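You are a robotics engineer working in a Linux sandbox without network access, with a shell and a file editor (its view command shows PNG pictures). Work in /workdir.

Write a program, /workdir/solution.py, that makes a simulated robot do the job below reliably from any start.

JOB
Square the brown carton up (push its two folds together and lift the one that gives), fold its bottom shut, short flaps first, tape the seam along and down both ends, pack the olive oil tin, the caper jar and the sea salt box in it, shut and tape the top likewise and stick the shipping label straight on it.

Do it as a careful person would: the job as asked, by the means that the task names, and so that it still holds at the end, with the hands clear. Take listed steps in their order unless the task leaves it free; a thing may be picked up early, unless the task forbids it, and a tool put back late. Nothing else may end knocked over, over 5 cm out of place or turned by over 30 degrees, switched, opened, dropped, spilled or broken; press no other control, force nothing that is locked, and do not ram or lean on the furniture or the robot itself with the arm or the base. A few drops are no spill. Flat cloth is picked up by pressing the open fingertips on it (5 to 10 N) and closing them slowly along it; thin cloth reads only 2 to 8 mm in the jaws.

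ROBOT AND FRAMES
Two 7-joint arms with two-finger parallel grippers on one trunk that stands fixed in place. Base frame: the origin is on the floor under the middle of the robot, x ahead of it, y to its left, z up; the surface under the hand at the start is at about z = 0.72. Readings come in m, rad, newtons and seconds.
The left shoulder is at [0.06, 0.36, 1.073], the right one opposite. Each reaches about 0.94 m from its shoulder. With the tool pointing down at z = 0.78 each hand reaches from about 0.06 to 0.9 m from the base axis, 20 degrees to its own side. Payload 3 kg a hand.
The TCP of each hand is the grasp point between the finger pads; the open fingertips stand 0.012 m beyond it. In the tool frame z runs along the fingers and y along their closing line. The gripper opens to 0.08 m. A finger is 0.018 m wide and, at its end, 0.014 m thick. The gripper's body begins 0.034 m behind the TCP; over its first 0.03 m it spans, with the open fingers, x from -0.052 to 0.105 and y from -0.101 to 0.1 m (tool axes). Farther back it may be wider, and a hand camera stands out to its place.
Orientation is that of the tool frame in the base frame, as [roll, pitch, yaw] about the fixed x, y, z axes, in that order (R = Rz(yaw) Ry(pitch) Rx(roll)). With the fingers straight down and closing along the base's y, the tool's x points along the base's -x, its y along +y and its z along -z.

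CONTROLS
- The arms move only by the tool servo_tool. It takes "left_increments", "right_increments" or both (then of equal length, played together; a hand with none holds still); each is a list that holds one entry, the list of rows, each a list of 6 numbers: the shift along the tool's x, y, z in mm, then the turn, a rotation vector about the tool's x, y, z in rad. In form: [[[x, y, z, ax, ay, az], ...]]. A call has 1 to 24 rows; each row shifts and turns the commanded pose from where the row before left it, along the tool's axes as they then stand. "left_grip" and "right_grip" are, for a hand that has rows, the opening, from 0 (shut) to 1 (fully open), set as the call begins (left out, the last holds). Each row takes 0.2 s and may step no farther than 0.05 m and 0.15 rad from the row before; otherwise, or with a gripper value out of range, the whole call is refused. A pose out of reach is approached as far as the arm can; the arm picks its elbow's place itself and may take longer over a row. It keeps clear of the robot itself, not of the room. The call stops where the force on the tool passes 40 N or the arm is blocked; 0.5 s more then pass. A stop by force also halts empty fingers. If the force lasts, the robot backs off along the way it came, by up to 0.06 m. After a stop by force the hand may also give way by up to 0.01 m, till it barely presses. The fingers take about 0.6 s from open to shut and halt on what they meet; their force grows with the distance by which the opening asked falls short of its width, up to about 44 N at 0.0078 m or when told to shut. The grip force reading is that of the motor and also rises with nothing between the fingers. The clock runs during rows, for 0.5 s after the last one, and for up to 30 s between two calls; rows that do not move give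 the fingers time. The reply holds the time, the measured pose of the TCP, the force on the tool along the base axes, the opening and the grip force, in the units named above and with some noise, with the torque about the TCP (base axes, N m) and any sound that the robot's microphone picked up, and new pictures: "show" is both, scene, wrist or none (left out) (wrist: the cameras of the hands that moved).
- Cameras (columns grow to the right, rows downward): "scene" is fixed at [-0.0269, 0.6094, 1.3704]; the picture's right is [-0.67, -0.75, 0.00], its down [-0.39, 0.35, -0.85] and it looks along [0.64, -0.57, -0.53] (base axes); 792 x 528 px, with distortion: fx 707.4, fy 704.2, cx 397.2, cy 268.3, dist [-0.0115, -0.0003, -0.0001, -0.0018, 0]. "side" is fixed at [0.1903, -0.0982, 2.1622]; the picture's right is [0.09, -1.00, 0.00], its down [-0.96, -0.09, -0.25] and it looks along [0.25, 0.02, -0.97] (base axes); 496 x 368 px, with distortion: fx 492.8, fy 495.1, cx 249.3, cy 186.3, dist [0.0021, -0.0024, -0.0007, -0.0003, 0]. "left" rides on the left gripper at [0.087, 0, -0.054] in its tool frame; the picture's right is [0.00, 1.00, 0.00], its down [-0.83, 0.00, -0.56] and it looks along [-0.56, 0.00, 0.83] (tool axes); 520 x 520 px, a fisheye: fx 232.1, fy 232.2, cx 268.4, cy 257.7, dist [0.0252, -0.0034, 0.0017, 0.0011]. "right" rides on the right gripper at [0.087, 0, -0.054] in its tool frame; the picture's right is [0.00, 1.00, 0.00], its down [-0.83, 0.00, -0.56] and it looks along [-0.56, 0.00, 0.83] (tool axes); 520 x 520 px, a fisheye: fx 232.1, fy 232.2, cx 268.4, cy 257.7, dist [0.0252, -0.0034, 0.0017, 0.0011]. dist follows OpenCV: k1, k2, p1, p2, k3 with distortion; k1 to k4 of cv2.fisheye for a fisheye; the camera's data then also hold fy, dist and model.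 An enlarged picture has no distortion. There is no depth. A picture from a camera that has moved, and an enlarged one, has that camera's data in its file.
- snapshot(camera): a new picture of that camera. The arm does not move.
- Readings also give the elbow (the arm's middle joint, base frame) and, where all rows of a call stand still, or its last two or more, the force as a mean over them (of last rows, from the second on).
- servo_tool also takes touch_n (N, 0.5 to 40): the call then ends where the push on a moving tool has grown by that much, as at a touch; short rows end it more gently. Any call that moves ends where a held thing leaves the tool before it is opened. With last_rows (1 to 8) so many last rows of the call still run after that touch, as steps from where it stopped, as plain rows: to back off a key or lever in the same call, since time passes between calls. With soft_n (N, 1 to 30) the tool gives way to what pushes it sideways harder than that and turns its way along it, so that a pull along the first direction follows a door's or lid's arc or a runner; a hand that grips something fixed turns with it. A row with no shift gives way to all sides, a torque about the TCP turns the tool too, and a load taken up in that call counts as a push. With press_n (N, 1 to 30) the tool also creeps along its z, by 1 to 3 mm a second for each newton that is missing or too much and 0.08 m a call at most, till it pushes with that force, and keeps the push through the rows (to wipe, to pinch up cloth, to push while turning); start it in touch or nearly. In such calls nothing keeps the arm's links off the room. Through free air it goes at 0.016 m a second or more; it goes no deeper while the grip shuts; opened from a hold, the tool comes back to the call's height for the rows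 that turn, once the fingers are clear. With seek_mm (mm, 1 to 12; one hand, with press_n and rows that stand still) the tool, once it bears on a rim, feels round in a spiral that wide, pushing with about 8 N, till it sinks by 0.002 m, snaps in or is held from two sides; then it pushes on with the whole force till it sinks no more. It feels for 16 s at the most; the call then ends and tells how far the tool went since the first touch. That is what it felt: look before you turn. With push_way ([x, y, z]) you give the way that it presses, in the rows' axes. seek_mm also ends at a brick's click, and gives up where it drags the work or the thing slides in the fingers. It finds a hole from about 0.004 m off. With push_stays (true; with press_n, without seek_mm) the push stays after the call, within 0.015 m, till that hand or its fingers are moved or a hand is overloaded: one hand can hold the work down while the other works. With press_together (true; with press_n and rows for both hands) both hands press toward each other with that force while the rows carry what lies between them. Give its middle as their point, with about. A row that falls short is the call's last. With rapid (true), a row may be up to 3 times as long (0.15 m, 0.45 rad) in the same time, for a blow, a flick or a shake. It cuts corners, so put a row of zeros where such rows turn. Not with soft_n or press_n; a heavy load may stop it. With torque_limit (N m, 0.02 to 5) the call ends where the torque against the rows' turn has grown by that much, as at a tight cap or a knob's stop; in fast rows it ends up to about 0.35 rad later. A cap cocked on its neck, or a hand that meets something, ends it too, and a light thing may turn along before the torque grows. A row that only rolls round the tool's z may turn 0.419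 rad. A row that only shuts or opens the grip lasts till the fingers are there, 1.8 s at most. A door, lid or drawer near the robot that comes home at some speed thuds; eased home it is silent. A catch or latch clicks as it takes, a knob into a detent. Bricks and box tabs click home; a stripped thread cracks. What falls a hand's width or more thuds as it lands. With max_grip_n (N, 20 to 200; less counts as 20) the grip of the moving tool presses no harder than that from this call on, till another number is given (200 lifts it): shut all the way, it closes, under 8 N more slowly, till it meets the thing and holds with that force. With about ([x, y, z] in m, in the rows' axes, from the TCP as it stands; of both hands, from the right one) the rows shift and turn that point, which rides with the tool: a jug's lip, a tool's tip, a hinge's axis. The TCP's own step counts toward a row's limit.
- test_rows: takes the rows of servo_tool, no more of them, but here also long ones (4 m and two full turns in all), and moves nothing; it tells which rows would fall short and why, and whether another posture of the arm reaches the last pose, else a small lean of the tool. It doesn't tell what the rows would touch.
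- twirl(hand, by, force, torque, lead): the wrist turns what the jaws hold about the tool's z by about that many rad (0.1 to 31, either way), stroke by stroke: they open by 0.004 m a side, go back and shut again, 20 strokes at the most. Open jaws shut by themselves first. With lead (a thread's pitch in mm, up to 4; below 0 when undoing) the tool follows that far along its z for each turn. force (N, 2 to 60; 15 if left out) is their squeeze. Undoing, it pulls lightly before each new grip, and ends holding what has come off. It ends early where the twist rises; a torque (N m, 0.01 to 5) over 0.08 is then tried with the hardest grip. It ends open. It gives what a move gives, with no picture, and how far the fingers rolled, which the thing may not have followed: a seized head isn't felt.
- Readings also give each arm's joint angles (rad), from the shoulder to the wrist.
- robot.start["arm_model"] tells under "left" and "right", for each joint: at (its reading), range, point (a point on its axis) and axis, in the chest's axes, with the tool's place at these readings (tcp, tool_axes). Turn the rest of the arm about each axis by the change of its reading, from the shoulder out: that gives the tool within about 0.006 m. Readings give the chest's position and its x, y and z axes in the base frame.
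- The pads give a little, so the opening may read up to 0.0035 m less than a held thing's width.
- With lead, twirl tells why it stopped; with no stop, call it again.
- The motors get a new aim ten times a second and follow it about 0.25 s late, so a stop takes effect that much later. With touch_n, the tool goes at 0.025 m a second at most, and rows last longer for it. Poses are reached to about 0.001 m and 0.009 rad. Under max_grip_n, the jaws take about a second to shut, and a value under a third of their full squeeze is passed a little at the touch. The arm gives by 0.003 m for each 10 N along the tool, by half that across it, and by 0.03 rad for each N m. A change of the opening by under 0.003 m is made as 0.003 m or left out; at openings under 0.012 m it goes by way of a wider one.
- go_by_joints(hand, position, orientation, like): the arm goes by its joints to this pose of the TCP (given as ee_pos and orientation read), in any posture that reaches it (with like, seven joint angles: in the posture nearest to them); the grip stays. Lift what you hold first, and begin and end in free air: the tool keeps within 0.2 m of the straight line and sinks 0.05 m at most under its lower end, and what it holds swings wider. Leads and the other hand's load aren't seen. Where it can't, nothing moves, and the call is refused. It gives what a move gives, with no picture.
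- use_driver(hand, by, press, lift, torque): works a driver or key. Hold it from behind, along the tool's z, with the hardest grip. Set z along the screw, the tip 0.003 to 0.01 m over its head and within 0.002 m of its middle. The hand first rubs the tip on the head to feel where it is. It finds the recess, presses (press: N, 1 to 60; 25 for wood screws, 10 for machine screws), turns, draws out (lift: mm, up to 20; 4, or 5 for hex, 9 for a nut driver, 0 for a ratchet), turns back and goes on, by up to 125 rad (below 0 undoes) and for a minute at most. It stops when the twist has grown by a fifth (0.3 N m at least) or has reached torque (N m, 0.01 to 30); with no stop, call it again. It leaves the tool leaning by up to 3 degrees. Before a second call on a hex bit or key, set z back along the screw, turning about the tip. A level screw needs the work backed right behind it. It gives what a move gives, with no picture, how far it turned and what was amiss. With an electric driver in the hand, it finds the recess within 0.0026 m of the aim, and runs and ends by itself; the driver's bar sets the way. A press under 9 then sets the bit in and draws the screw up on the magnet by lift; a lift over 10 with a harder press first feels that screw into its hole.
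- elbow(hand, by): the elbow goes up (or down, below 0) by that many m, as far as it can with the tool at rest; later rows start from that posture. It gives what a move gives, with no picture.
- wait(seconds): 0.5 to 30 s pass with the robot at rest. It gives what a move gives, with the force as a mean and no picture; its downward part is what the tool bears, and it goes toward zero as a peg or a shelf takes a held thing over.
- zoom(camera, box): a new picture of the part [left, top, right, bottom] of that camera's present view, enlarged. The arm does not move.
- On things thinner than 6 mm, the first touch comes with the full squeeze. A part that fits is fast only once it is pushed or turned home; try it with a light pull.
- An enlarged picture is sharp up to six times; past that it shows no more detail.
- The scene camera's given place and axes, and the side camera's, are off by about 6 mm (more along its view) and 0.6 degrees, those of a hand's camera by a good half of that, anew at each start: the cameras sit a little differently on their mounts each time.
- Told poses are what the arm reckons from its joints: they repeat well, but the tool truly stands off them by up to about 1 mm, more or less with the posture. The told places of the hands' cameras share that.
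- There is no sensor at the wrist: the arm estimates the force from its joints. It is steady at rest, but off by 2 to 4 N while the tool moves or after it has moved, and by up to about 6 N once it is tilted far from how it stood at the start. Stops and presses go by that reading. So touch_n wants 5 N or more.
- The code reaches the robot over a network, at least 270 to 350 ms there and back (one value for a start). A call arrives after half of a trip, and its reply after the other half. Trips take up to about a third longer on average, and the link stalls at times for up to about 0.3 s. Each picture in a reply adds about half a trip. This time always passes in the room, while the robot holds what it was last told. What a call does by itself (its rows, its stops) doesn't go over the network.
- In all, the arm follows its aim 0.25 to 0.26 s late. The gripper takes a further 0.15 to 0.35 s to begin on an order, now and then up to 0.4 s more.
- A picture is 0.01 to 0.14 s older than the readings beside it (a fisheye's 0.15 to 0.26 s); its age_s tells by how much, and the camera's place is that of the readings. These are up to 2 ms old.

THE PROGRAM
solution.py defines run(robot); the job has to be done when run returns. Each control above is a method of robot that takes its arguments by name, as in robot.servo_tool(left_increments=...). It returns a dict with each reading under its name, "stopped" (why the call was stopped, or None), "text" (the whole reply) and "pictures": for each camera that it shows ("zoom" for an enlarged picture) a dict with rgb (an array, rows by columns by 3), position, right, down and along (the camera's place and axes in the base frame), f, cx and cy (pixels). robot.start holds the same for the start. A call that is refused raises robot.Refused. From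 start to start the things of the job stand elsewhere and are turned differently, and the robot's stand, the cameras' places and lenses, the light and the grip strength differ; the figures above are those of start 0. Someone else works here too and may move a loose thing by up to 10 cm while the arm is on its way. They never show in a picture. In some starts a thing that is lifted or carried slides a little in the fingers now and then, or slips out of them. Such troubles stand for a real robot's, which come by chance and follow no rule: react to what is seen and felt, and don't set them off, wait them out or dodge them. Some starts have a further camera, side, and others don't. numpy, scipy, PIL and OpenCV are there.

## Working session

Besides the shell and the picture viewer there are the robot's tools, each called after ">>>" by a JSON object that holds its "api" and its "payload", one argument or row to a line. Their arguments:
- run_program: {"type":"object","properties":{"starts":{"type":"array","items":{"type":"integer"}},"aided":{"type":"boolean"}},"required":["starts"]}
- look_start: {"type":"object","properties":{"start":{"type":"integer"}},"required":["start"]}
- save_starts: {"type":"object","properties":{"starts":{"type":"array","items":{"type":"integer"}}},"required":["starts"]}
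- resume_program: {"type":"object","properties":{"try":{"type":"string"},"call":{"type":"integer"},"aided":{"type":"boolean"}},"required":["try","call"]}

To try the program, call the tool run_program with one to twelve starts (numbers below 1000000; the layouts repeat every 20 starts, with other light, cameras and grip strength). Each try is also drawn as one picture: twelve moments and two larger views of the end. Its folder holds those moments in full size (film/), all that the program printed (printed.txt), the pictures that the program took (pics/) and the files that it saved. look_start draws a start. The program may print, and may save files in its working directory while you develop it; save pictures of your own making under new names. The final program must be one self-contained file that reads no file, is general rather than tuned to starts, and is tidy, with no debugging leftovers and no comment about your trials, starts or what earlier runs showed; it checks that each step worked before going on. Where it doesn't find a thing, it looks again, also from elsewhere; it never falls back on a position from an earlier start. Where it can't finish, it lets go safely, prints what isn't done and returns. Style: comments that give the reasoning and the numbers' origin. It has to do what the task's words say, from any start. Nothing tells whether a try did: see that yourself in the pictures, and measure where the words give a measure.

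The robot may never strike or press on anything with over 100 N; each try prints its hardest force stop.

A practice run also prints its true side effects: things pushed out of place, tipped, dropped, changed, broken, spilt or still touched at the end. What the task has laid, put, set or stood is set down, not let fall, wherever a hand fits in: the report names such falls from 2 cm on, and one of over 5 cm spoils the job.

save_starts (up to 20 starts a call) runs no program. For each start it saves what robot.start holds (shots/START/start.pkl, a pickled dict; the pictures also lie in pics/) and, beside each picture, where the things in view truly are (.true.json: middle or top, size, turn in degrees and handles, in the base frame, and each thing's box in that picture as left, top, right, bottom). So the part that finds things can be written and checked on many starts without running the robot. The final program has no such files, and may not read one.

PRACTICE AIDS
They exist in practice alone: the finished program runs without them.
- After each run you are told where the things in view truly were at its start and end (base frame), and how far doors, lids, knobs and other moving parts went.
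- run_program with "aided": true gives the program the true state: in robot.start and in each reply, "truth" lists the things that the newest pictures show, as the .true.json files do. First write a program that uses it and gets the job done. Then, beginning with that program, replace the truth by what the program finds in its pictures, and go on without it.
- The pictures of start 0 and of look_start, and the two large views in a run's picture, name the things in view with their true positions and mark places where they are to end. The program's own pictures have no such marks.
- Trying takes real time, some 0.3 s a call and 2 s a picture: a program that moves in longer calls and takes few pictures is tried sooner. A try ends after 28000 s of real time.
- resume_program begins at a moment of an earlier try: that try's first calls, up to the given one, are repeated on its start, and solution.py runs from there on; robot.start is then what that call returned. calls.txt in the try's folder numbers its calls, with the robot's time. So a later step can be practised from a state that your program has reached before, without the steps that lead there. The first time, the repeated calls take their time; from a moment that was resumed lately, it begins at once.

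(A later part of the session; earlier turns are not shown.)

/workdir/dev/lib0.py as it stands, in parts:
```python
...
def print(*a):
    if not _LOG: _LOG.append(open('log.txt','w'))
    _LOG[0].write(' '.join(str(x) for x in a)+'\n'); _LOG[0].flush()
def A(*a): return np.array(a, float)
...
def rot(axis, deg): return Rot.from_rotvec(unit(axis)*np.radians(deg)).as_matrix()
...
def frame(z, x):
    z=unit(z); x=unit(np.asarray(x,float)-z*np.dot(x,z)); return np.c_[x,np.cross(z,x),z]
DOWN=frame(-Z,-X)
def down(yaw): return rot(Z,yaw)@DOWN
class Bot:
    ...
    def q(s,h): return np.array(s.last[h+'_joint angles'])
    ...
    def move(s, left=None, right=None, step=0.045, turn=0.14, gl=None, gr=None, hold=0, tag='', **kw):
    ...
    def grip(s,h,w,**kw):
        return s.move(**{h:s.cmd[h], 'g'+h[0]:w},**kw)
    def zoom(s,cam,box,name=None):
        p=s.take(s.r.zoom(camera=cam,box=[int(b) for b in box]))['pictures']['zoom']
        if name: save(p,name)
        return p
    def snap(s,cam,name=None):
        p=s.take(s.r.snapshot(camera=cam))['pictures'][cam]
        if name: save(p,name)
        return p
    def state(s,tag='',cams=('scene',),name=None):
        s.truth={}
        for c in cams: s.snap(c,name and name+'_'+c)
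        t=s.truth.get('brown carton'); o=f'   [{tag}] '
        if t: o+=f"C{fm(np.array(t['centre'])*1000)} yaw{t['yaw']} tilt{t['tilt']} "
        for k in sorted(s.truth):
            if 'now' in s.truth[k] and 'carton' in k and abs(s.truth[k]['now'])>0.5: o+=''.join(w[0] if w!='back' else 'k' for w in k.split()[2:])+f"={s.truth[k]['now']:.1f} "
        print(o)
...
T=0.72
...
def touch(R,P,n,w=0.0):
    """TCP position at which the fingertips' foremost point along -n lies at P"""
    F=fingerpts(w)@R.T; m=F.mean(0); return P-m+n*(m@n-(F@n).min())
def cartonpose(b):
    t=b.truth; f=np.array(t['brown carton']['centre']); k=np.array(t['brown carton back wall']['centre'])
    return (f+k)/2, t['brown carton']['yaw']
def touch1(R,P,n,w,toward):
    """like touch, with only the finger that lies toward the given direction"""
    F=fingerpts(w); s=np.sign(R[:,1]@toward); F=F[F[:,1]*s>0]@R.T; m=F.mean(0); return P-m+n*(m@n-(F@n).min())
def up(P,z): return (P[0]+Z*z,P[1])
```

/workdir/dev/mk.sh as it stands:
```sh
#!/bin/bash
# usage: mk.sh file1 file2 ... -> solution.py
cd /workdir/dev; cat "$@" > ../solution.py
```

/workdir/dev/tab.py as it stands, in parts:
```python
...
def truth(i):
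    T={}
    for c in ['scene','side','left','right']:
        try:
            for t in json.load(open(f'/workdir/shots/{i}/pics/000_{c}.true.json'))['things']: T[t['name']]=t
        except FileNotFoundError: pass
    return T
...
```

View /tmp/a.jpg

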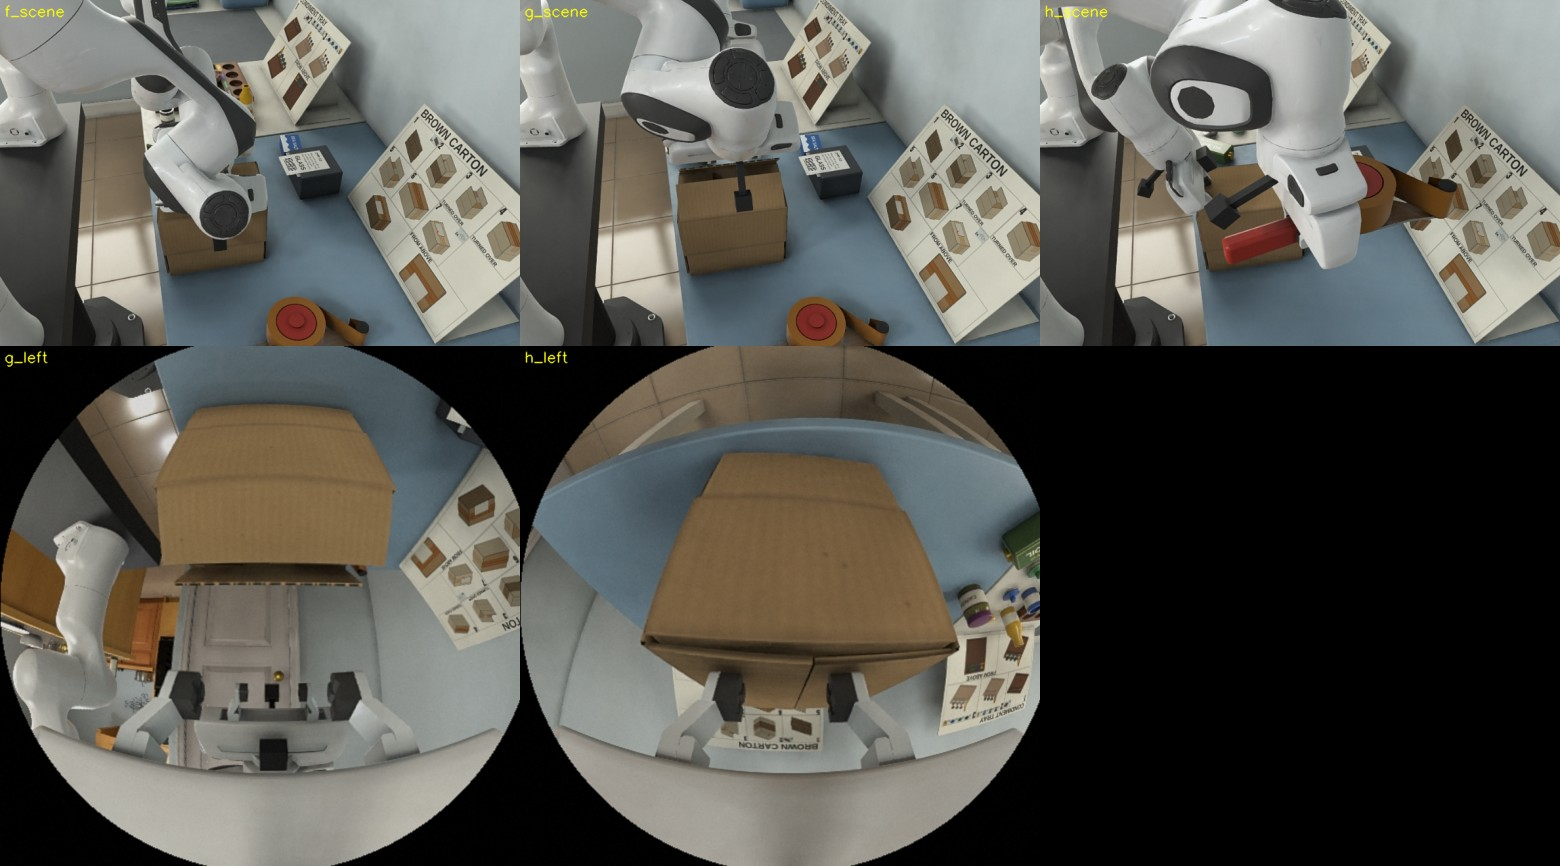

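```bash
cd /workdir
tail -3 runs/028_start5/calls.txt; cd dev; cat >> lib0.py <<'E'
ROLLER=A(0.227,-0.0336,0); TG=A(0.03,0,0.002); G0=np.c_[-Z,X,-Y]
def gunpose(P,lean,C):
    Gw=C@rot(Y,-lean)@G0
    return P+Gw@(TG-ROLLER),Gw@DOWN
E
cat > e23.py <<'E'
def run(robot):
    b=Bot(robot)
    C=rot(Z,-4); o=A(0.481,-0.1855,0.8957)
    b.cmd['left']=(b.cmd['left'][0]-Z*0.005,b.cmd['left'][1])
    g=lambda x,z,lean:gunpose(o+C@A(x,0,z),lean,C)
    E=0.1087; r=0.012
    def look(n,left=False):
        b.zoom('right',[130,20,400,290],n+'_r'); b.state(n,('left',),name=n)
        ex=[k for k in b.truth if 'tape' in k and k!='red tape gun']
        for k in ex: print(k,b.truth[k])
    b.move(right=[(A(0.56,-0.42,1.15),g(0,0,0)[1]),g(E+0.05,0.05,-10)],turn=0.1,step=0.03,tag='work')
    b.move(right=g(E+r+0.012,-0.05,-20),step=0.02,hold=2,tag='near'); look('a')
    b.move(right=g(E+r-0.007,-0.05,-20),step=0.003,hold=3,tag='on'); look('b')
    b.move(right=g(E+r-0.007,-0.01,-20),step=0.004,hold=2,tag='up'); look('c')
    b.move(right=[g(E+(r-0.006)*np.cos(a),(r-0.004)*np.sin(a),-20+30*np.sin(a)) for a in np.linspace(0,np.pi/2,12)],step=0.004,hold=2,tag='corner'); look('d')
    b.move(right=g(0.05,r-0.004,10),step=0.005,hold=2,tag='top'); look('e')
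    b.move(right=g(0.05,r+0.03,10),step=0.004,hold=2,tag='lift'); look('f'); b.snap('scene','f_scene')
E
./mk.sh lib0.py e23.py
```

```text
88 174.2 s servo_tool
89 174.6 s snapshot
90 175.1 s snapshot
```

>>> {"api": "resume_program", "payload": {
  "try": "028_start5",
  "call": 90,
  "aided": true
}}

```text
start 5: the program ran to its end; ended at 215 s after 22 calls; force stops 0; side effects: order back bottom is still touched; order front bottom is still touched; order gun is still touched; picture: runs/029_start5/film.png
truly, at the start (base frame, m): brown carton middle [0.518, -0.125, 0.722], turned -90.0 degrees; olive oil tin middle [0.422, 0.16, 0.74], turned -38.0 degrees; brown carton inside top [0.473, -0.125, 0.793], turned -90.0 degrees; caper jar middle [0.596, 0.136, 0.753], turned -19.0 degrees; sea salt box middle [0.755, 0.088, 0.74], turned -99.0 degrees; shipping label middle [0.743, -0.045, 0.795], turned -90.0 degrees; brown carton back top flap middle [0.604, -0.265, 0.731], turned to 0.0 degrees (shut 90.0, open 0.0); brown carton back wall middle [0.518, -0.265, 0.731], turned to 178.0 degrees (shut 90.0, open 0.0); brown carton front top flap middle [0.604, -0.125, 0.722], turned to 0.0 degrees (shut 90.0, open 0.0); green lid middle [0.513, 0.265, 0.732], turned -90.0 degrees; brown carton right top flap middle [0.6, -0.3, 0.724], turned to -0.0 degrees (shut 90.0, open 0.0); brown carton left top flap middle [0.6, -0.09, 0.728], turned to 0.0 degrees (shut 90.0, open 0.0); blue lid middle [0.598, 0.265, 0.732], turned -90.0 degrees; brown carton right wall middle [0.518, -0.3, 0.724], turned to 2.0 degrees (shut 90.0, open 0.0); brown carton left wall middle [0.518, -0.09, 0.728], turned to 2.0 degrees (shut 90.0, open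 0.0); black lid middle [0.428, 0.265, 0.732], turned -90.0 degrees
truly, at the end (base frame, m): brown carton middle [0.473, -0.257, 0.841], turned -4.0 degrees; olive oil tin middle [0.422, 0.16, 0.74], turned -38.0 degrees; brown carton inside top [0.477, -0.185, 0.886], turned -4.0 degrees; caper jar middle [0.596, 0.136, 0.753], turned -19.0 degrees; sea salt box middle [0.755, 0.088, 0.74], turned -99.0 degrees; shipping label middle [0.743, -0.045, 0.795], turned -90.0 degrees; brown carton left bottom flap middle [0.407, -0.181, 0.888], turned to 90.0 degrees (shut 90.0, open 0.0); brown carton left wall middle [0.371, -0.178, 0.841], turned to 89.2 degrees (shut 90.0, open 0.0); red tape gun middle [0.556, -0.191, 1.083], turned -5.0 degrees; brown carton front bottom flap middle [0.475, -0.221, 0.892], turned to 90.3 degrees (shut 90.0, open 0.0); brown carton back bottom flap middle [0.481, -0.149, 0.892], turned to 90.3 degrees (shut 90.0, open 0.0); brown carton back wall middle [0.484, -0.113, 0.841], turned to 90.8 degrees (shut 90.0, open 0.0); brown carton left top flap middle [0.371, -0.178, 0.759], turned to 0.0 degrees (shut 90.0, open 0.0); brown carton right bottom flap middle [0.549, -0.189, 0.888], turned to 90.0 degrees (shut 90.0, open 0.0); brown carton front top flap middle [0.473, -0.256, 0.755], turned to 1.4 degrees (shut 90.0, open 0.0); brown carton right wall middle [0.585, -0.192, 0.841], turned to 89.2 degrees (shut 90.0, open 0.0)
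truly, parts that move: brown carton back top flap turns from 90 (shut) to 0 (open) degrees: 0 at the start, -1.8 to 1.3 on the way, 1.1 at the end; brown carton back wall turns from 90 (shut) to 0 (open) degrees: 178 at the start, 90.8 to 178 on the way, 90.8 at the end; brown carton front top flap turns from 90 (shut) to 0 (open) degrees: 0 at the start, 0 to 3.4 on the way, 1.4 at the end; brown carton right top flap turns from 90 (shut) to 0 (open) degrees: -0 at the start, -0 to -0 on the way, -0 at the end; brown carton left top flap turns from 90 (shut) to 0 (open) degrees: 0 at the start, 0 to 0 on the way, 0 at the end; brown carton right wall turns from 90 (shut) to 0 (open) degrees: 2 at the start, 2 to 89.2 on the way, 89.2 at the end; brown carton left wall turns from 90 (shut) to 0 (open) degrees: 2 at the start, 2 to 89.2 on the way, 89.2 at the end; brown carton back bottom flap turns from 90 (shut) to 0 (open) degrees: 34.5 at the start, 34.4 to 90.3 on the way, 90.3 at the end
```

```bash
cd /workdir; dev/L; dev/M 3 520 '*_r' f_scene f_left
```

```text
/workdir/runs/029_start5
#2 work r p(706,-203,1133) e(-0,0,-0) a0.1 F(-0.5,-1.4,-2.3) o22.1
#3 near r p(711,-204,1019) e(-1,-0,-0) a0.3 F(0.3,-0.7,-2.5) o22.1
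   [a] C(473,-257,841) yaw-4.0 tilt90 kbf=89.6 kw=92.8 fbf=89.0 ftf=1.3 lbf=89.7 lw=87.2 rbf=89.7 rw=87.2 
#6 on r p(694,-202,1021) e(1,-0,1) a1.8 F(3.9,-1.3,-3.7) o22.1
   [b] C(472,-257,842) yaw-4.0 tilt90 kbf=89.6 kw=92.8 fbf=89.1 ftf=1.3 lbf=89.7 lw=87.2 rbf=89.7 rw=87.2 
#9 up r p(693,-203,1060) e(-0,-0,0) a1.6 F(3.6,-1.6,-4.4) o22.1
    ['heard: rip']
   [c] C(472,-257,842) yaw-4.0 tilt90 kbf=89.6 kw=92.8 fbf=89.1 ftf=1.5 lbf=89.7 lw=87.2 rbf=89.7 rw=87.2 
#13 corner r p(588,-195,1105) e(-1,0,2) a0.6 F(4.6,-1.1,0.8) o22.1
   [d] C(473,-257,841) yaw-4.0 tilt90 kbf=89.7 kw=92.8 fbf=89.2 ftf=1.5 lbf=89.7 lw=87.2 rbf=89.7 rw=87.2 
#16 top r p(529,-190,1108) e(-1,1,4) a0.7 F(-0.1,-1.0,7.9) o22.1
    ['heard: rip']
   [e] C(473,-257,841) yaw-4.0 tilt90 kbf=90.3 kw=90.8 fbf=90.3 ftf=1.4 lbf=90.0 lw=89.2 rbf=90.0 rw=89.2 
#19 lift r p(529,-191,1137) e(-1,0,-0) a0.4 F(0.6,-0.5,-5.4) o22.1
   [f] C(473,-257,841) yaw-4.0 tilt90 kbf=90.3 kw=90.8 fbf=90.3 ftf=1.4 lbf=90.0 lw=89.2 rbf=90.0 rw=89.2 
```

View /tmp/a.jpg

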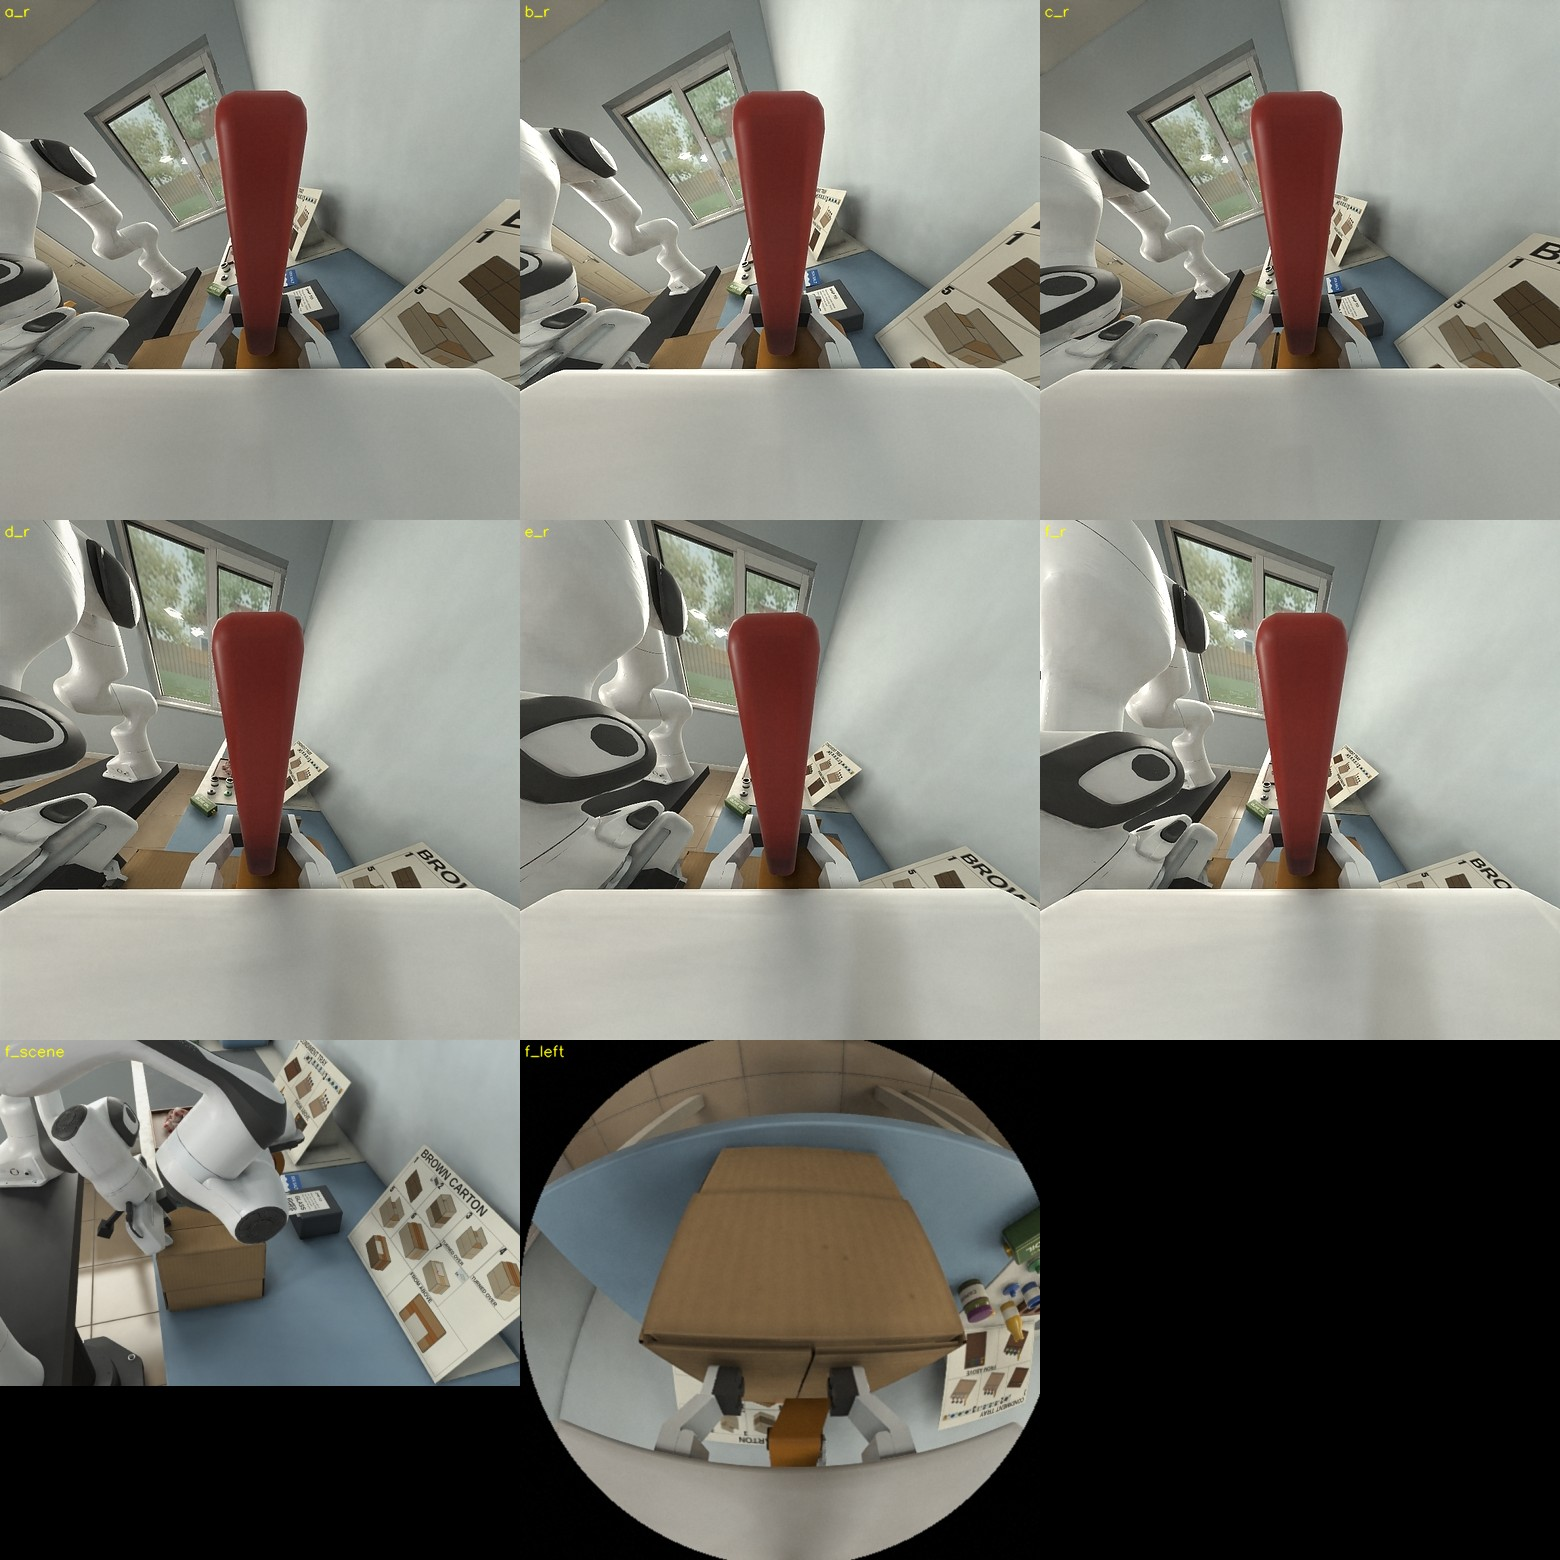

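```bash
cd /workdir
cd dev; cat > e24.py <<'E'
def run(robot):
    b=Bot(robot)
    C=rot(Z,-4); o=A(0.4785,-0.185,0.8957)
    g=lambda x,z,lean:gunpose(o+C@A(x,0,z),lean,C)
    E=0.1087; r=0.012
    def look(n):
        b.state(n,('left',),name=n)
        ex=[k for k in b.truth if 'tape' in k and k!='red tape gun']
        for k in ex: print(k,b.truth[k])
    l=b.cmd['left']
    b.move(left=(l[0]+A(-0.01,0,0.06),l[1]),step=0.01)
    Rl=C@rot(X,-55)@frame(-Z,Y)
    H=lambda z:(touch(Rl,o+C@A(0,0.05,z),Z,0.08),Rl)
    b.move(left=[(l[0]+A(-0.02,0.15,0.08),l[1]),(H(0.07)[0]+Y*0.08,Rl)],gl=0.08); look('a')
    b.move(left=H(0.015),step=0.02); b.move(left=H(-0.004),step=0.003,hold=2,tag='hold'); look('b')
    b.move(right=g(-0.04,r-0.004,15),step=0.008); look('c')
    b.move(right=g(-E,r-0.004,38),step=0.006,hold=2,tag='edge'); look('d')
    b.move(right=[g(-E-(r-0.006)*np.sin(a),(r-0.004)*np.cos(a),38+4*np.sin(a)) for a in np.linspace(0,np.pi/2,6)]+[g(-E-r+0.006,-0.05,42)],step=0.004,hold=2,tag='leg'); look('e'); print(b.q('right'))
    for th in (32,24,16,8):
        b.move(right=g(-E-max(r,-0.018*np.sin(np.radians(th))+0.024*np.cos(np.radians(th)))+0.006,-0.05,th),turn=0.03,hold=2,tag=f'cut{th}'); look(f'f{40-th:02d}')
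    b.move(right=g(-E-0.05,-0.05,10),step=0.004,hold=2,tag='off'); look('g'); b.snap('scene','g_scene')
E
./mk.sh lib0.py e24.py
```

```text
(no output)
```

>>> {"api": "resume_program", "payload": {
  "try": "029_start5",
  "call": 108,
  "aided": true
}}

```text
start 5: the program ran to its end; ended at 244 s after 23 calls; force stops 1, the hardest at 42 N; side effects: order back bottom is still touched; order gun is still touched; picture: runs/030_start5/film.png
truly, at the start (base frame, m): brown carton middle [0.518, -0.125, 0.722], turned -90.0 degrees; olive oil tin middle [0.422, 0.16, 0.74], turned -38.0 degrees; brown carton inside top [0.473, -0.125, 0.793], turned -90.0 degrees; caper jar middle [0.596, 0.136, 0.753], turned -19.0 degrees; sea salt box middle [0.755, 0.088, 0.74], turned -99.0 degrees; shipping label middle [0.743, -0.045, 0.795], turned -90.0 degrees; brown carton back top flap middle [0.604, -0.265, 0.731], turned to 0.0 degrees (shut 90.0, open 0.0); brown carton back wall middle [0.518, -0.265, 0.731], turned to 178.0 degrees (shut 90.0, open 0.0); brown carton front top flap middle [0.604, -0.125, 0.722], turned to 0.0 degrees (shut 90.0, open 0.0); green lid middle [0.513, 0.265, 0.732], turned -90.0 degrees; brown carton right top flap middle [0.6, -0.3, 0.724], turned to -0.0 degrees (shut 90.0, open 0.0); brown carton left top flap middle [0.6, -0.09, 0.728], turned to 0.0 degrees (shut 90.0, open 0.0); blue lid middle [0.598, 0.265, 0.732], turned -90.0 degrees; brown carton right wall middle [0.518, -0.3, 0.724], turned to 2.0 degrees (shut 90.0, open 0.0); brown carton left wall middle [0.518, -0.09, 0.728], turned to 2.0 degrees (shut 90.0, open 0.0); black lid middle [0.428, 0.265, 0.732], turned -90.0 degrees
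truly, at the end (base frame, m): brown carton middle [0.473, -0.256, 0.841], turned -4.0 degrees; olive oil tin middle [0.422, 0.16, 0.74], turned -38.0 degrees; brown carton inside top [0.477, -0.184, 0.886], turned -4.0 degrees; caper jar middle [0.596, 0.136, 0.753], turned -19.0 degrees; sea salt box middle [0.755, 0.088, 0.74], turned -99.0 degrees; shipping label middle [0.743, -0.045, 0.795], turned -90.0 degrees; brown carton back bottom flap middle [0.481, -0.148, 0.892], turned to 90.3 degrees (shut 90.0, open 0.0); brown carton back wall middle [0.484, -0.112, 0.841], turned to 90.8 degrees (shut 90.0, open 0.0); red tape gun middle [0.379, -0.179, 1.037], turned -3.0 degrees; brown carton right bottom flap middle [0.549, -0.188, 0.888], turned to 90.2 degrees (shut 90.0, open 0.0); brown carton left bottom flap middle [0.407, -0.18, 0.888], turned to 90.1 degrees (shut 90.0, open 0.0); brown carton front bottom flap middle [0.475, -0.22, 0.892], turned to 90.4 degrees (shut 90.0, open 0.0); brown carton right wall middle [0.585, -0.191, 0.841], turned to 89.2 degrees (shut 90.0, open 0.0); brown carton left wall middle [0.371, -0.177, 0.841], turned to 89.2 degrees (shut 90.0, open 0.0); brown carton back top flap middle [0.484, -0.113, 0.755], turned to 1.4 degrees (shut 90.0, open 0.0); brown carton right top flap middle [0.585, -0.191, 0.759], turned to -0.0 degrees (shut 90.0, open 0.0)
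truly, parts that move: brown carton back top flap turns from 90 (shut) to 0 (open) degrees: 0 at the start, 0 to 1.4 on the way, 1.4 at the end; brown carton back wall turns from 90 (shut) to 0 (open) degrees: 178 at the start, 90.8 to 178 on the way, 90.8 at the end; brown carton front top flap turns from 90 (shut) to 0 (open) degrees: 0 at the start, 0 to 1.5 on the way, 1 at the end; brown carton right top flap turns from 90 (shut) to 0 (open) degrees: -0 at the start, -0 to -0 on the way, -0 at the end; brown carton left top flap turns from 90 (shut) to 0 (open) degrees: 0 at the start, 0 to 0 on the way, 0 at the end; brown carton right wall turns from 90 (shut) to 0 (open) degrees: 2 at the start, 2 to 89.2 on the way, 89.2 at the end; brown carton left wall turns from 90 (shut) to 0 (open) degrees: 2 at the start, 2 to 89.2 on the way, 89.2 at the end; brown carton left bottom flap turns from 90 (shut) to 0 (open) degrees: 89.6 at the start, 89.6 to 90.1 on the way, 90.1 at the end
```

```bash
cd /workdir; dev/L; dev/M 4 400 '*_left' g_scene
```

```text
/workdir/runs/030_start5
   [a] C(473,-256,841) yaw-4.0 tilt90 kbf=90.3 ktf=1.1 kw=90.8 fbf=90.3 lbf=90.0 lw=89.2 rbf=90.0 rw=89.2 
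#5 hold l p(482,-125,908) e(-0,0,2) a0.2 F(1.4,-1.3,12.4) o80.0
   [b] C(473,-256,841) yaw-4.0 tilt90 kbf=90.3 ktf=1.1 kw=90.8 fbf=90.3 lbf=90.0 lw=89.2 rbf=90.0 
    ['heard: rip, rip, rip']
   [c] C(473,-256,841) yaw-4.0 tilt90 kbf=90.3 ktf=1.1 kw=90.8 fbf=90.4 lbf=90.0 lw=89.2 rbf=90.0 
#9 edge r p(334,-176,1089) e(0,0,0) a0.0 F(-0.9,-1.3,7.1) o22.7
    ['right hand out of reach, approached as far as the arm can: row 16 (row 16: joint 4 at its end (1 is at the shoulder); short by 0.006 m and 0.017 rad)', 'heard: rip, rip']
   [d] C(473,-256,841) yaw-4.0 tilt90 kbf=90.3 ktf=1.4 kw=90.8 fbf=90.3 lbf=90.0 lw=89.2 rbf=90.0 
#11 leg r p(333,-176,1089) e(0,0,0) a0.0 F(-0.9,-2.5,8.2) o22.7
    ['right hand out of reach, approached as far as the arm can: row 1 (row 1: joint 4 at its end (1 is at the shoulder); short by 0.003 m and 0.0 rad)']
   [e] C(473,-256,841) yaw-4.0 tilt90 kbf=90.3 ktf=1.4 kw=90.8 fbf=90.3 lbf=90.0 lw=89.2 rbf=90.0 
[-0.166 -0.649  0.07   3.03   1.571  1.628  0.232]
#13 cut32 r p(332,-177,1089) e(0,0,0) a0.0 F(-1.5,0.0,14.0) o22.7
    ['right hand out of reach, approached as far as the arm can: row 1 (row 1: joint 4 at its end (1 is at the shoulder); short by 0.035 m and 0.017 rad)']
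   [f08] C(473,-256,841) yaw-4.0 tilt90 kbf=90.3 ktf=1.4 kw=90.8 fbf=90.3 lbf=90.0 lw=89.2 rbf=90.0 
#15 cut24 r p(331,-176,1084) e(0,0,0) a0.0 F(-1.6,-1.2,15.2) o24.0
    ['right hand out of reach, approached as far as the arm can: row 1 (row 1: joint 4 at its end (1 is at the shoulder); short by 0.008 m and 0.017 rad)']
   [f16] C(473,-256,841) yaw-4.0 tilt90 kbf=90.3 ktf=1.4 kw=90.8 fbf=90.3 lbf=90.0 lw=89.2 rbf=90.0 
#17 cut16 r p(335,-177,1049) e(-0,-0,4) a4.3 F(-3.3,-0.9,27.4) o36.2
    ['heard: rip, rip']
   [f24] C(473,-256,841) yaw-4.0 tilt90 kbf=90.3 ktf=1.4 kw=90.8 fbf=90.4 lbf=90.0 lw=89.2 rbf=90.0 
  STOP stopped in row 4 (right hand): the force on the tool passed its limit at 42 N (the readings are
#19 cut8 r p(351,-179,1056) e(0,0,0) a0.0 F(0.3,-1.9,8.2) o34.2
   [f32] C(473,-256,841) yaw-4.0 tilt90 kbf=90.3 ktf=1.3 kw=90.8 fbf=90.4 lbf=90.1 lw=89.2 rbf=90.1 
#21 off r p(333,-178,1056) e(0,0,0) a0.0 F(2.1,-0.8,27.0) o35.5
    ['right hand out of reach, approached as far as the arm can: row 7 (row 7: joint 4 at its end (1 is at the shoulder); short by 0.006 m and 0.017 rad)', 'heard: rip']
   [g] C(473,-256,841) yaw-4.0 tilt90 kbf=90.3 ktf=1.4 kw=90.8 fbf=90.4 lbf=90.1 lw=89.2 rbf=90.1 
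```

View /tmp/a.jpg

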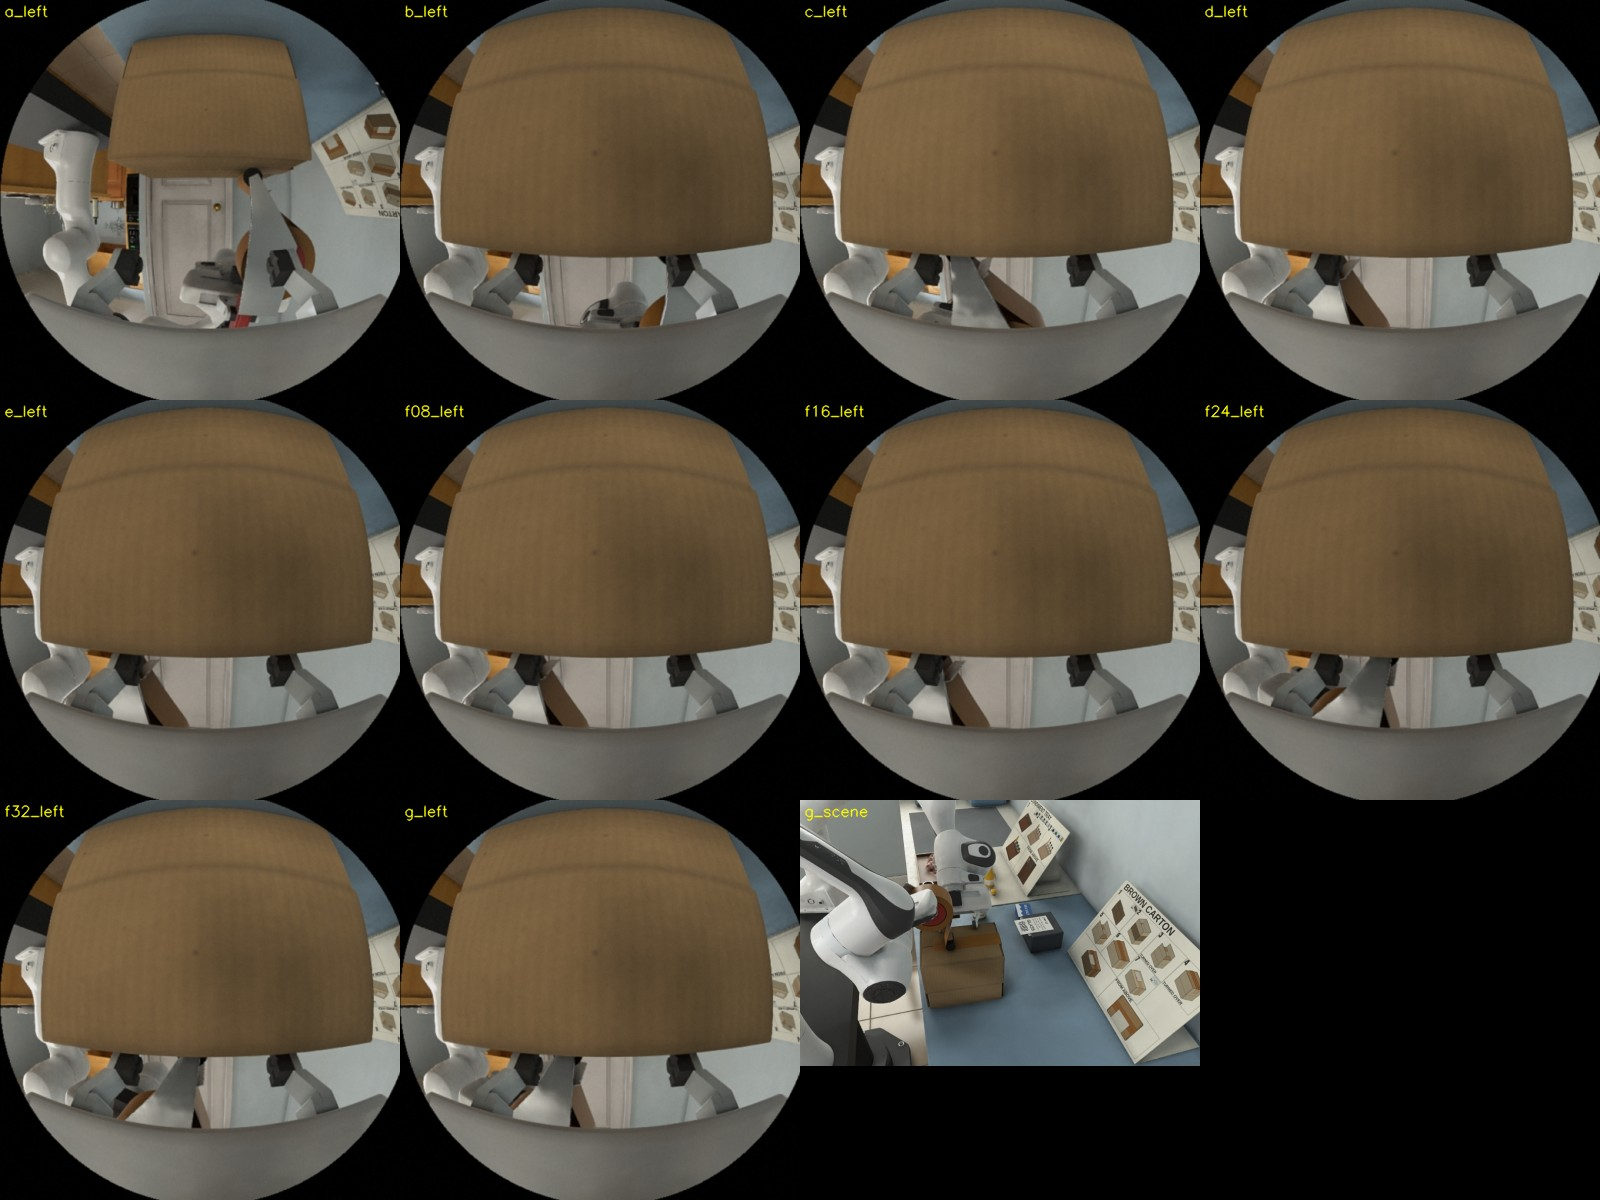

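```bash
cd /workdir
cd dev; cat > lib1.py <<'E'
def swing(z):
    a=np.cross(-Z,z); s=np.linalg.norm(a)
    return np.eye(3) if s<1e-9 else rot(a,np.degrees(np.arctan2(s,-z[2])))
def twist(h,R):
    M=swing(R[:,2]).T@R@DOWN.T; mid=60 if h=='right' else -80
    return (np.degrees(np.arctan2(M[1,0],M[0,0]))-mid+180)%360-180+mid
def route(h,a,c):
    (p0,R0),(p1,R1)=a,c; t0,t1=twist(h,R0),twist(h,R1)
    s0,s1=[Rot.from_matrix(swing(R[:,2])).as_rotvec() for R in (R0,R1)]
    n=int((abs(t1-t0)+np.degrees(np.linalg.norm(s1-s0)))/7.5)+1
    return [(p0+(p1-p0)*k,Rot.from_rotvec(s0+(s1-s0)*k).as_matrix()@down(t0+(t1-t0)*k)) for k in np.linspace(0,1,n+1)[1:]]
def go(b,h,*poses,**kw):
    way=[]; a=b.cmd[h]
    for c in poses: way+=route(h,a,c); a=c
    return b.move(**{h:way},**kw)
def shift(P,d): return (P[0]+d,P[1])
TH=0.0037; FL=0.0705
class Box:
    def __init__(s,c,yaw,top): s.o=A(c[0],c[1],top); s.C=rot(Z,yaw); s.yaw=yaw
    def at(s,*p): return s.o+s.C@A(*p)
def locate(b,top,name=None,cams=('scene','left')):
    b.state('loc',cams,name=name); c,yaw=cartonpose(b); return Box(c,(yaw+60)%180-60,top)
def short_pose(k,s,al,back=0,lean=25):
    C=k.C; r=np.interp(al,[0,90,120,150,160],[.055,.055,.05,.044,.043])
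    R=C@rot(Y,s*lean)@frame(-Z,-s*Y); n=C@rot(Y,-s*al)@(s*X); u=C@rot(Y,-s*al)@Z
    return touch1(R,k.at(s*0.105,s*0.01,-.004)+n*(TH+back)+u*r,n,0.08,-s*C[:,0]),R
def fold_short(b,k,amax,a0=0):
    S=lambda s,*a:short_pose(k,s,*a)
    go(b,'right',up(S(1,a0,0.04),0.12),gr=0.08); go(b,'left',up(S(-1,a0,0.04),0.12),gl=0.08)
    b.move(left=S(-1,a0,0.03),right=S(1,a0,0.03))
    b.move(left=S(-1,a0),right=S(1,a0),step=0.005)
    for xs in (np.arange(a0+3,31,3),np.arange(35,amax+1,5)):
        r=b.move(left=[S(-1,x) for x in xs],right=[S(1,x) for x in xs],hold=2,tag='short'); b.state(cams=('left',))
        if r['stopped']: break
    xs=np.arange(amax-5,49,-8)
    b.move(left=[S(-1,x,0.002) for x in xs]+[up(S(-1,50),0.1)],right=[S(1,x,0.002) for x in xs]+[up(S(1,50),0.1)])
def edge(k,s,be,lift=0):
    C=k.C; lam=np.interp(be,[0,25,45,80],[20,35,35,55]); d=np.interp(be,[0,15,40,70,90],[.004,.004,.002,.001,.002])
    R=C@rot(X,-s*lam)@frame(-Z,s*Y); n=C@rot(X,s*be)@(s*Y); u=C@rot(X,s*be)@Z
    p=k.at(0,s*0.07,0)+n*TH+u*FL
    p=p-R@A(0,0,0.012) if be+lam<90 else p-u*np.interp(be,[55,80],[0.009,0.016])-R@A(0.009,0,0.012)
    return p+Z*(lift-d),R
def fold_long(b,k):
    C=k.C; y=C[:,1]; R=C@rot(X,8)@frame(-Z,-Y)
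    hold=lambda z:(touch(R,k.at(0,-0.028,z),Z,0.08),R)
    go(b,'left',shift(edge(k,1,0,0.1),y*0.14),gl=0.06)
    go(b,'right',hold(0.12),gr=0.08); b.move(right=hold(0.05),step=0.02); b.move(right=hold(-0.008),step=0.005,tag='hold')
    b.move(left=[shift(edge(k,1,0,0.02),y*0.05),edge(k,1,0,0.015)]); b.move(left=edge(k,1,0),step=0.003)
    b.move(left=[edge(k,1,x) for x in np.arange(2,39,2)],hold=2,tag='B38'); b.state(cams=('left',))
    b.move(right=[hold(0.07),shift(hold(0.12),-y*0.04)],step=0.02)
    b.move(right=edge(k,-1,0,0.012),gr=0.06); b.move(right=edge(k,-1,0),step=0.003)
    b.move(right=[edge(k,-1,x) for x in np.arange(2,39,2)],hold=2,tag='A38'); b.state(cams=('left',))
    xs=np.arange(41,93,3)
    b.move(left=[edge(k,1,x) for x in xs],right=[edge(k,-1,x) for x in xs],hold=2,tag='shut')
    xs=np.arange(85,44,-8)
    b.move(left=[edge(k,1,x,0.004) for x in xs]+[shift(edge(k,1,45,0.1),y*0.06)],right=[edge(k,-1,x,0.004) for x in xs]+[shift(edge(k,-1,45,0.1),-y*0.06)])
def gun_grip(og,yaw):
    G=rot(Z,yaw); return og+G@TG,G@DOWN
def take_gun(b,P):
    go(b,'right',up(P,0.3),up(P,0.06),gr=0.05); b.move(right=P,step=0.02); b.grip('right',0,hold=3,tag='gun')
    b.move(right=up(P,0.04),step=0.01); b.move(right=up(P,0.36),step=0.03)
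def put_gun(b,P):
    go(b,'right',up(P,0.36),step=0.03,turn=0.1); b.move(right=up(P,0.02),step=0.03); b.move(right=P,step=0.004,hold=1,tag='gun down')
    b.grip('right',0.05,hold=2); b.move(right=up(P,0.3))
def tape_start(b,k):
    C=k.C; E=0.1087; r=0.012
    g=lambda x,z,lean:gunpose(k.at(x,0,z+TH),lean,C)
    Rl=C@rot(Y,-25)@frame(-Z,-X); P=lambda z:(touch(Rl,k.at(-0.085,0,TH+z),Z,0.05),Rl)
    go(b,'right',(b.cmd['right'][0],g(0,0,0)[1]),g(E+0.04,0.09,-10),turn=0.1,step=0.03,tag='work')
    go(b,'left',P(0.12),gl=0.05); b.move(left=P(0.06),step=0.02); b.move(left=P(-0.006),step=0.005,hold=2,tag='holdboth')
    b.move(right=g(E+r+0.012,-0.055,-10),step=0.02)
    b.move(right=g(E+r-0.007,-0.055,-10),step=0.003,hold=2,tag='on')
    b.move(right=[g(E+r-0.007,0,-10)]+[g(E+(r-0.006)*np.cos(a),(r-0.004)*np.sin(a),-10+10*np.sin(a)) for a in np.linspace(0,np.pi/2,6)]+[g(0.05,r-0.004,0)],step=0.005,hold=2,tag='top')
    b.state(cams=('left',))
    b.move(left=P(0.06),step=0.01)
    Rl=C@rot(X,-40)@frame(-Z,Y); H=lambda z:(touch(Rl,k.at(0,0.055,TH+z),Z,0.08),Rl)
    go(b,'left',shift(P(0.08),C[:,1]*0.15),shift(H(0.06),C[:,1]*0.06),H(0.015),gl=0.08); b.move(left=H(-0.004),step=0.003,hold=2,tag='side')
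    b.move(right=[g(-0.04,r-0.004,15),g(-E,r-0.004,40)],step=0.008,tag='edge')
    b.move(right=[g(-E-(r-0.006)*np.sin(a),(r-0.004)*np.cos(a),40+4*np.sin(a)) for a in np.linspace(0,np.pi/2,6)]+[g(-E-r+0.006,-0.055,44)],step=0.004,hold=2,tag='leg'); print(b.q('right'))
    return g
E
cat > e25.py <<'E'
def run(robot):
    b=Bot(robot)
    R=rot(Y,90)@rot(Z,-20)@frame(X,Y); b.cmd['left']=(A(0.55,-0.2,1.0),R)
    R=rot(Z,115)@R; p=A(0.50,-0.2,0)+rot(Z,25)@A(0.016,0.063,0)
    b.move(left=(p+Z*0.97,R),step=0.02); b.move(left=(p+Z*(T+0.220),R),step=0.004,hold=2)
    b.grip('left',0.03,hold=2); b.move(left=(p+Z*1.05,R),step=0.02)
    k=locate(b,0.892); print(k.o,k.yaw)
    fold_short(b,k,130); k=locate(b,0.892,'a'); print(k.o,k.yaw)
    fold_long(b,k); k=locate(b,0.892,'b'); print(k.o,k.yaw)
    P=gun_grip(A(0.463,-0.509,0.749)+rot(Z,10)@A(0.007,0,0),10); take_gun(b,P)
    g=tape_start(b,k); b.state('leg',('scene','left'),name='c')
    E=0.1087; r=0.012
    for th in (34,26,18,10,2):
        b.move(right=g(-E-max(r,-0.018*np.sin(np.radians(th))+0.024*np.cos(np.radians(th)))+0.006,-0.055,th),turn=0.03,hold=2,tag=f'cut{th}')
    b.move(right=g(-E-0.05,-0.055,2),step=0.004,hold=2,tag='off'); b.state('off',('scene','left'),name='d')
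E
./mk.sh lib0.py lib1.py e25.py
```

```text
(no output)
```

>>> {"api": "resume_program", "payload": {
  "try": "014_start5",
  "call": 23,
  "aided": true
}}

```text
start 5: the program ran to its end; ended at 213 s after 67 calls; force stops 3, the hardest at 54 N; side effects: order back bottom is still touched; order gun is still touched; picture: runs/031_start5/film.png
truly, at the start (base frame, m): brown carton middle [0.518, -0.125, 0.722], turned -90.0 degrees; olive oil tin middle [0.422, 0.16, 0.74], turned -38.0 degrees; brown carton inside top [0.473, -0.125, 0.793], turned -90.0 degrees; caper jar middle [0.596, 0.136, 0.753], turned -19.0 degrees; sea salt box middle [0.755, 0.088, 0.74], turned -99.0 degrees; shipping label middle [0.743, -0.045, 0.795], turned -90.0 degrees; brown carton back top flap middle [0.604, -0.265, 0.731], turned to 0.0 degrees (shut 90.0, open 0.0); brown carton back wall middle [0.518, -0.265, 0.731], turned to 178.0 degrees (shut 90.0, open 0.0); brown carton front top flap middle [0.604, -0.125, 0.722], turned to 0.0 degrees (shut 90.0, open 0.0); green lid middle [0.513, 0.265, 0.732], turned -90.0 degrees; brown carton right top flap middle [0.6, -0.3, 0.724], turned to -0.0 degrees (shut 90.0, open 0.0); brown carton left top flap middle [0.6, -0.09, 0.728], turned to 0.0 degrees (shut 90.0, open 0.0); blue lid middle [0.598, 0.265, 0.732], turned -90.0 degrees; brown carton right wall middle [0.518, -0.3, 0.724], turned to 2.0 degrees (shut 90.0, open 0.0); brown carton left wall middle [0.518, -0.09, 0.728], turned to 2.0 degrees (shut 90.0, open 0.0); black lid middle [0.428, 0.265, 0.732], turned -90.0 degrees
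truly, at the end (base frame, m): brown carton middle [0.412, -0.288, 0.842], turned 27.0 degrees; olive oil tin middle [0.422, 0.16, 0.74], turned -38.0 degrees; brown carton inside top [0.38, -0.225, 0.889], turned 27.0 degrees; caper jar middle [0.596, 0.136, 0.753], turned -19.0 degrees; sea salt box middle [0.755, 0.088, 0.74], turned -99.0 degrees; shipping label middle [0.743, -0.045, 0.795], turned -90.0 degrees; brown carton back bottom flap middle [0.471, -0.176, 0.92], turned to 42.6 degrees (shut 90.0, open 0.0); brown carton right bottom flap middle [0.549, -0.181, 0.919], turned to -30.9 degrees (shut 90.0, open 0.0); red tape gun middle [0.423, -0.305, 0.976], turned -59.0 degrees; brown carton back wall middle [0.458, -0.153, 0.844], turned to 137.4 degrees (shut 90.0, open 0.0); brown carton right wall middle [0.53, -0.173, 0.842], turned to 42.6 degrees (shut 90.0, open 0.0); brown carton front bottom flap middle [0.402, -0.267, 0.918], turned to 45.5 degrees (shut 90.0, open 0.0); brown carton left bottom flap middle [0.318, -0.261, 0.917], turned to -44.6 degrees (shut 90.0, open 0.0); brown carton back top flap middle [0.456, -0.15, 0.758], turned to -0.0 degrees (shut 90.0, open 0.0); brown carton left wall middle [0.34, -0.268, 0.844], turned to 42.6 degrees (shut 90.0, open 0.0); brown carton front top flap middle [0.408, -0.282, 0.756], turned to 6.8 degrees (shut 90.0, open 0.0)
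truly, parts that move: brown carton back top flap turns from 90 (shut) to 0 (open) degrees: 0 at the start, -8.8 to 1.9 on the way, -0 at the end; brown carton back wall turns from 90 (shut) to 0 (open) degrees: 178 at the start, 59.2 to 178 on the way, 137.4 at the end; brown carton front top flap turns from 90 (shut) to 0 (open) degrees: 0 at the start, -0.5 to 6.8 on the way, 6.8 at the end; brown carton right top flap turns from 90 (shut) to 0 (open) degrees: -0 at the start, -1 to -0 on the way, -1 at the end; brown carton left top flap turns from 90 (shut) to 0 (open) degrees: 0 at the start, -2.7 to 0 on the way, -2.7 at the end; brown carton right wall turns from 90 (shut) to 0 (open) degrees: 2 at the start, 2 to 120.8 on the way, 42.6 at the end; brown carton left wall turns from 90 (shut) to 0 (open) degrees: 2 at the start, 2 to 120.8 on the way, 42.6 at the end; brown carton left bottom flap turns from 90 (shut) to 0 (open) degrees: 0 at the start, -88.7 to 0 on the way, -44.6 at the end
```

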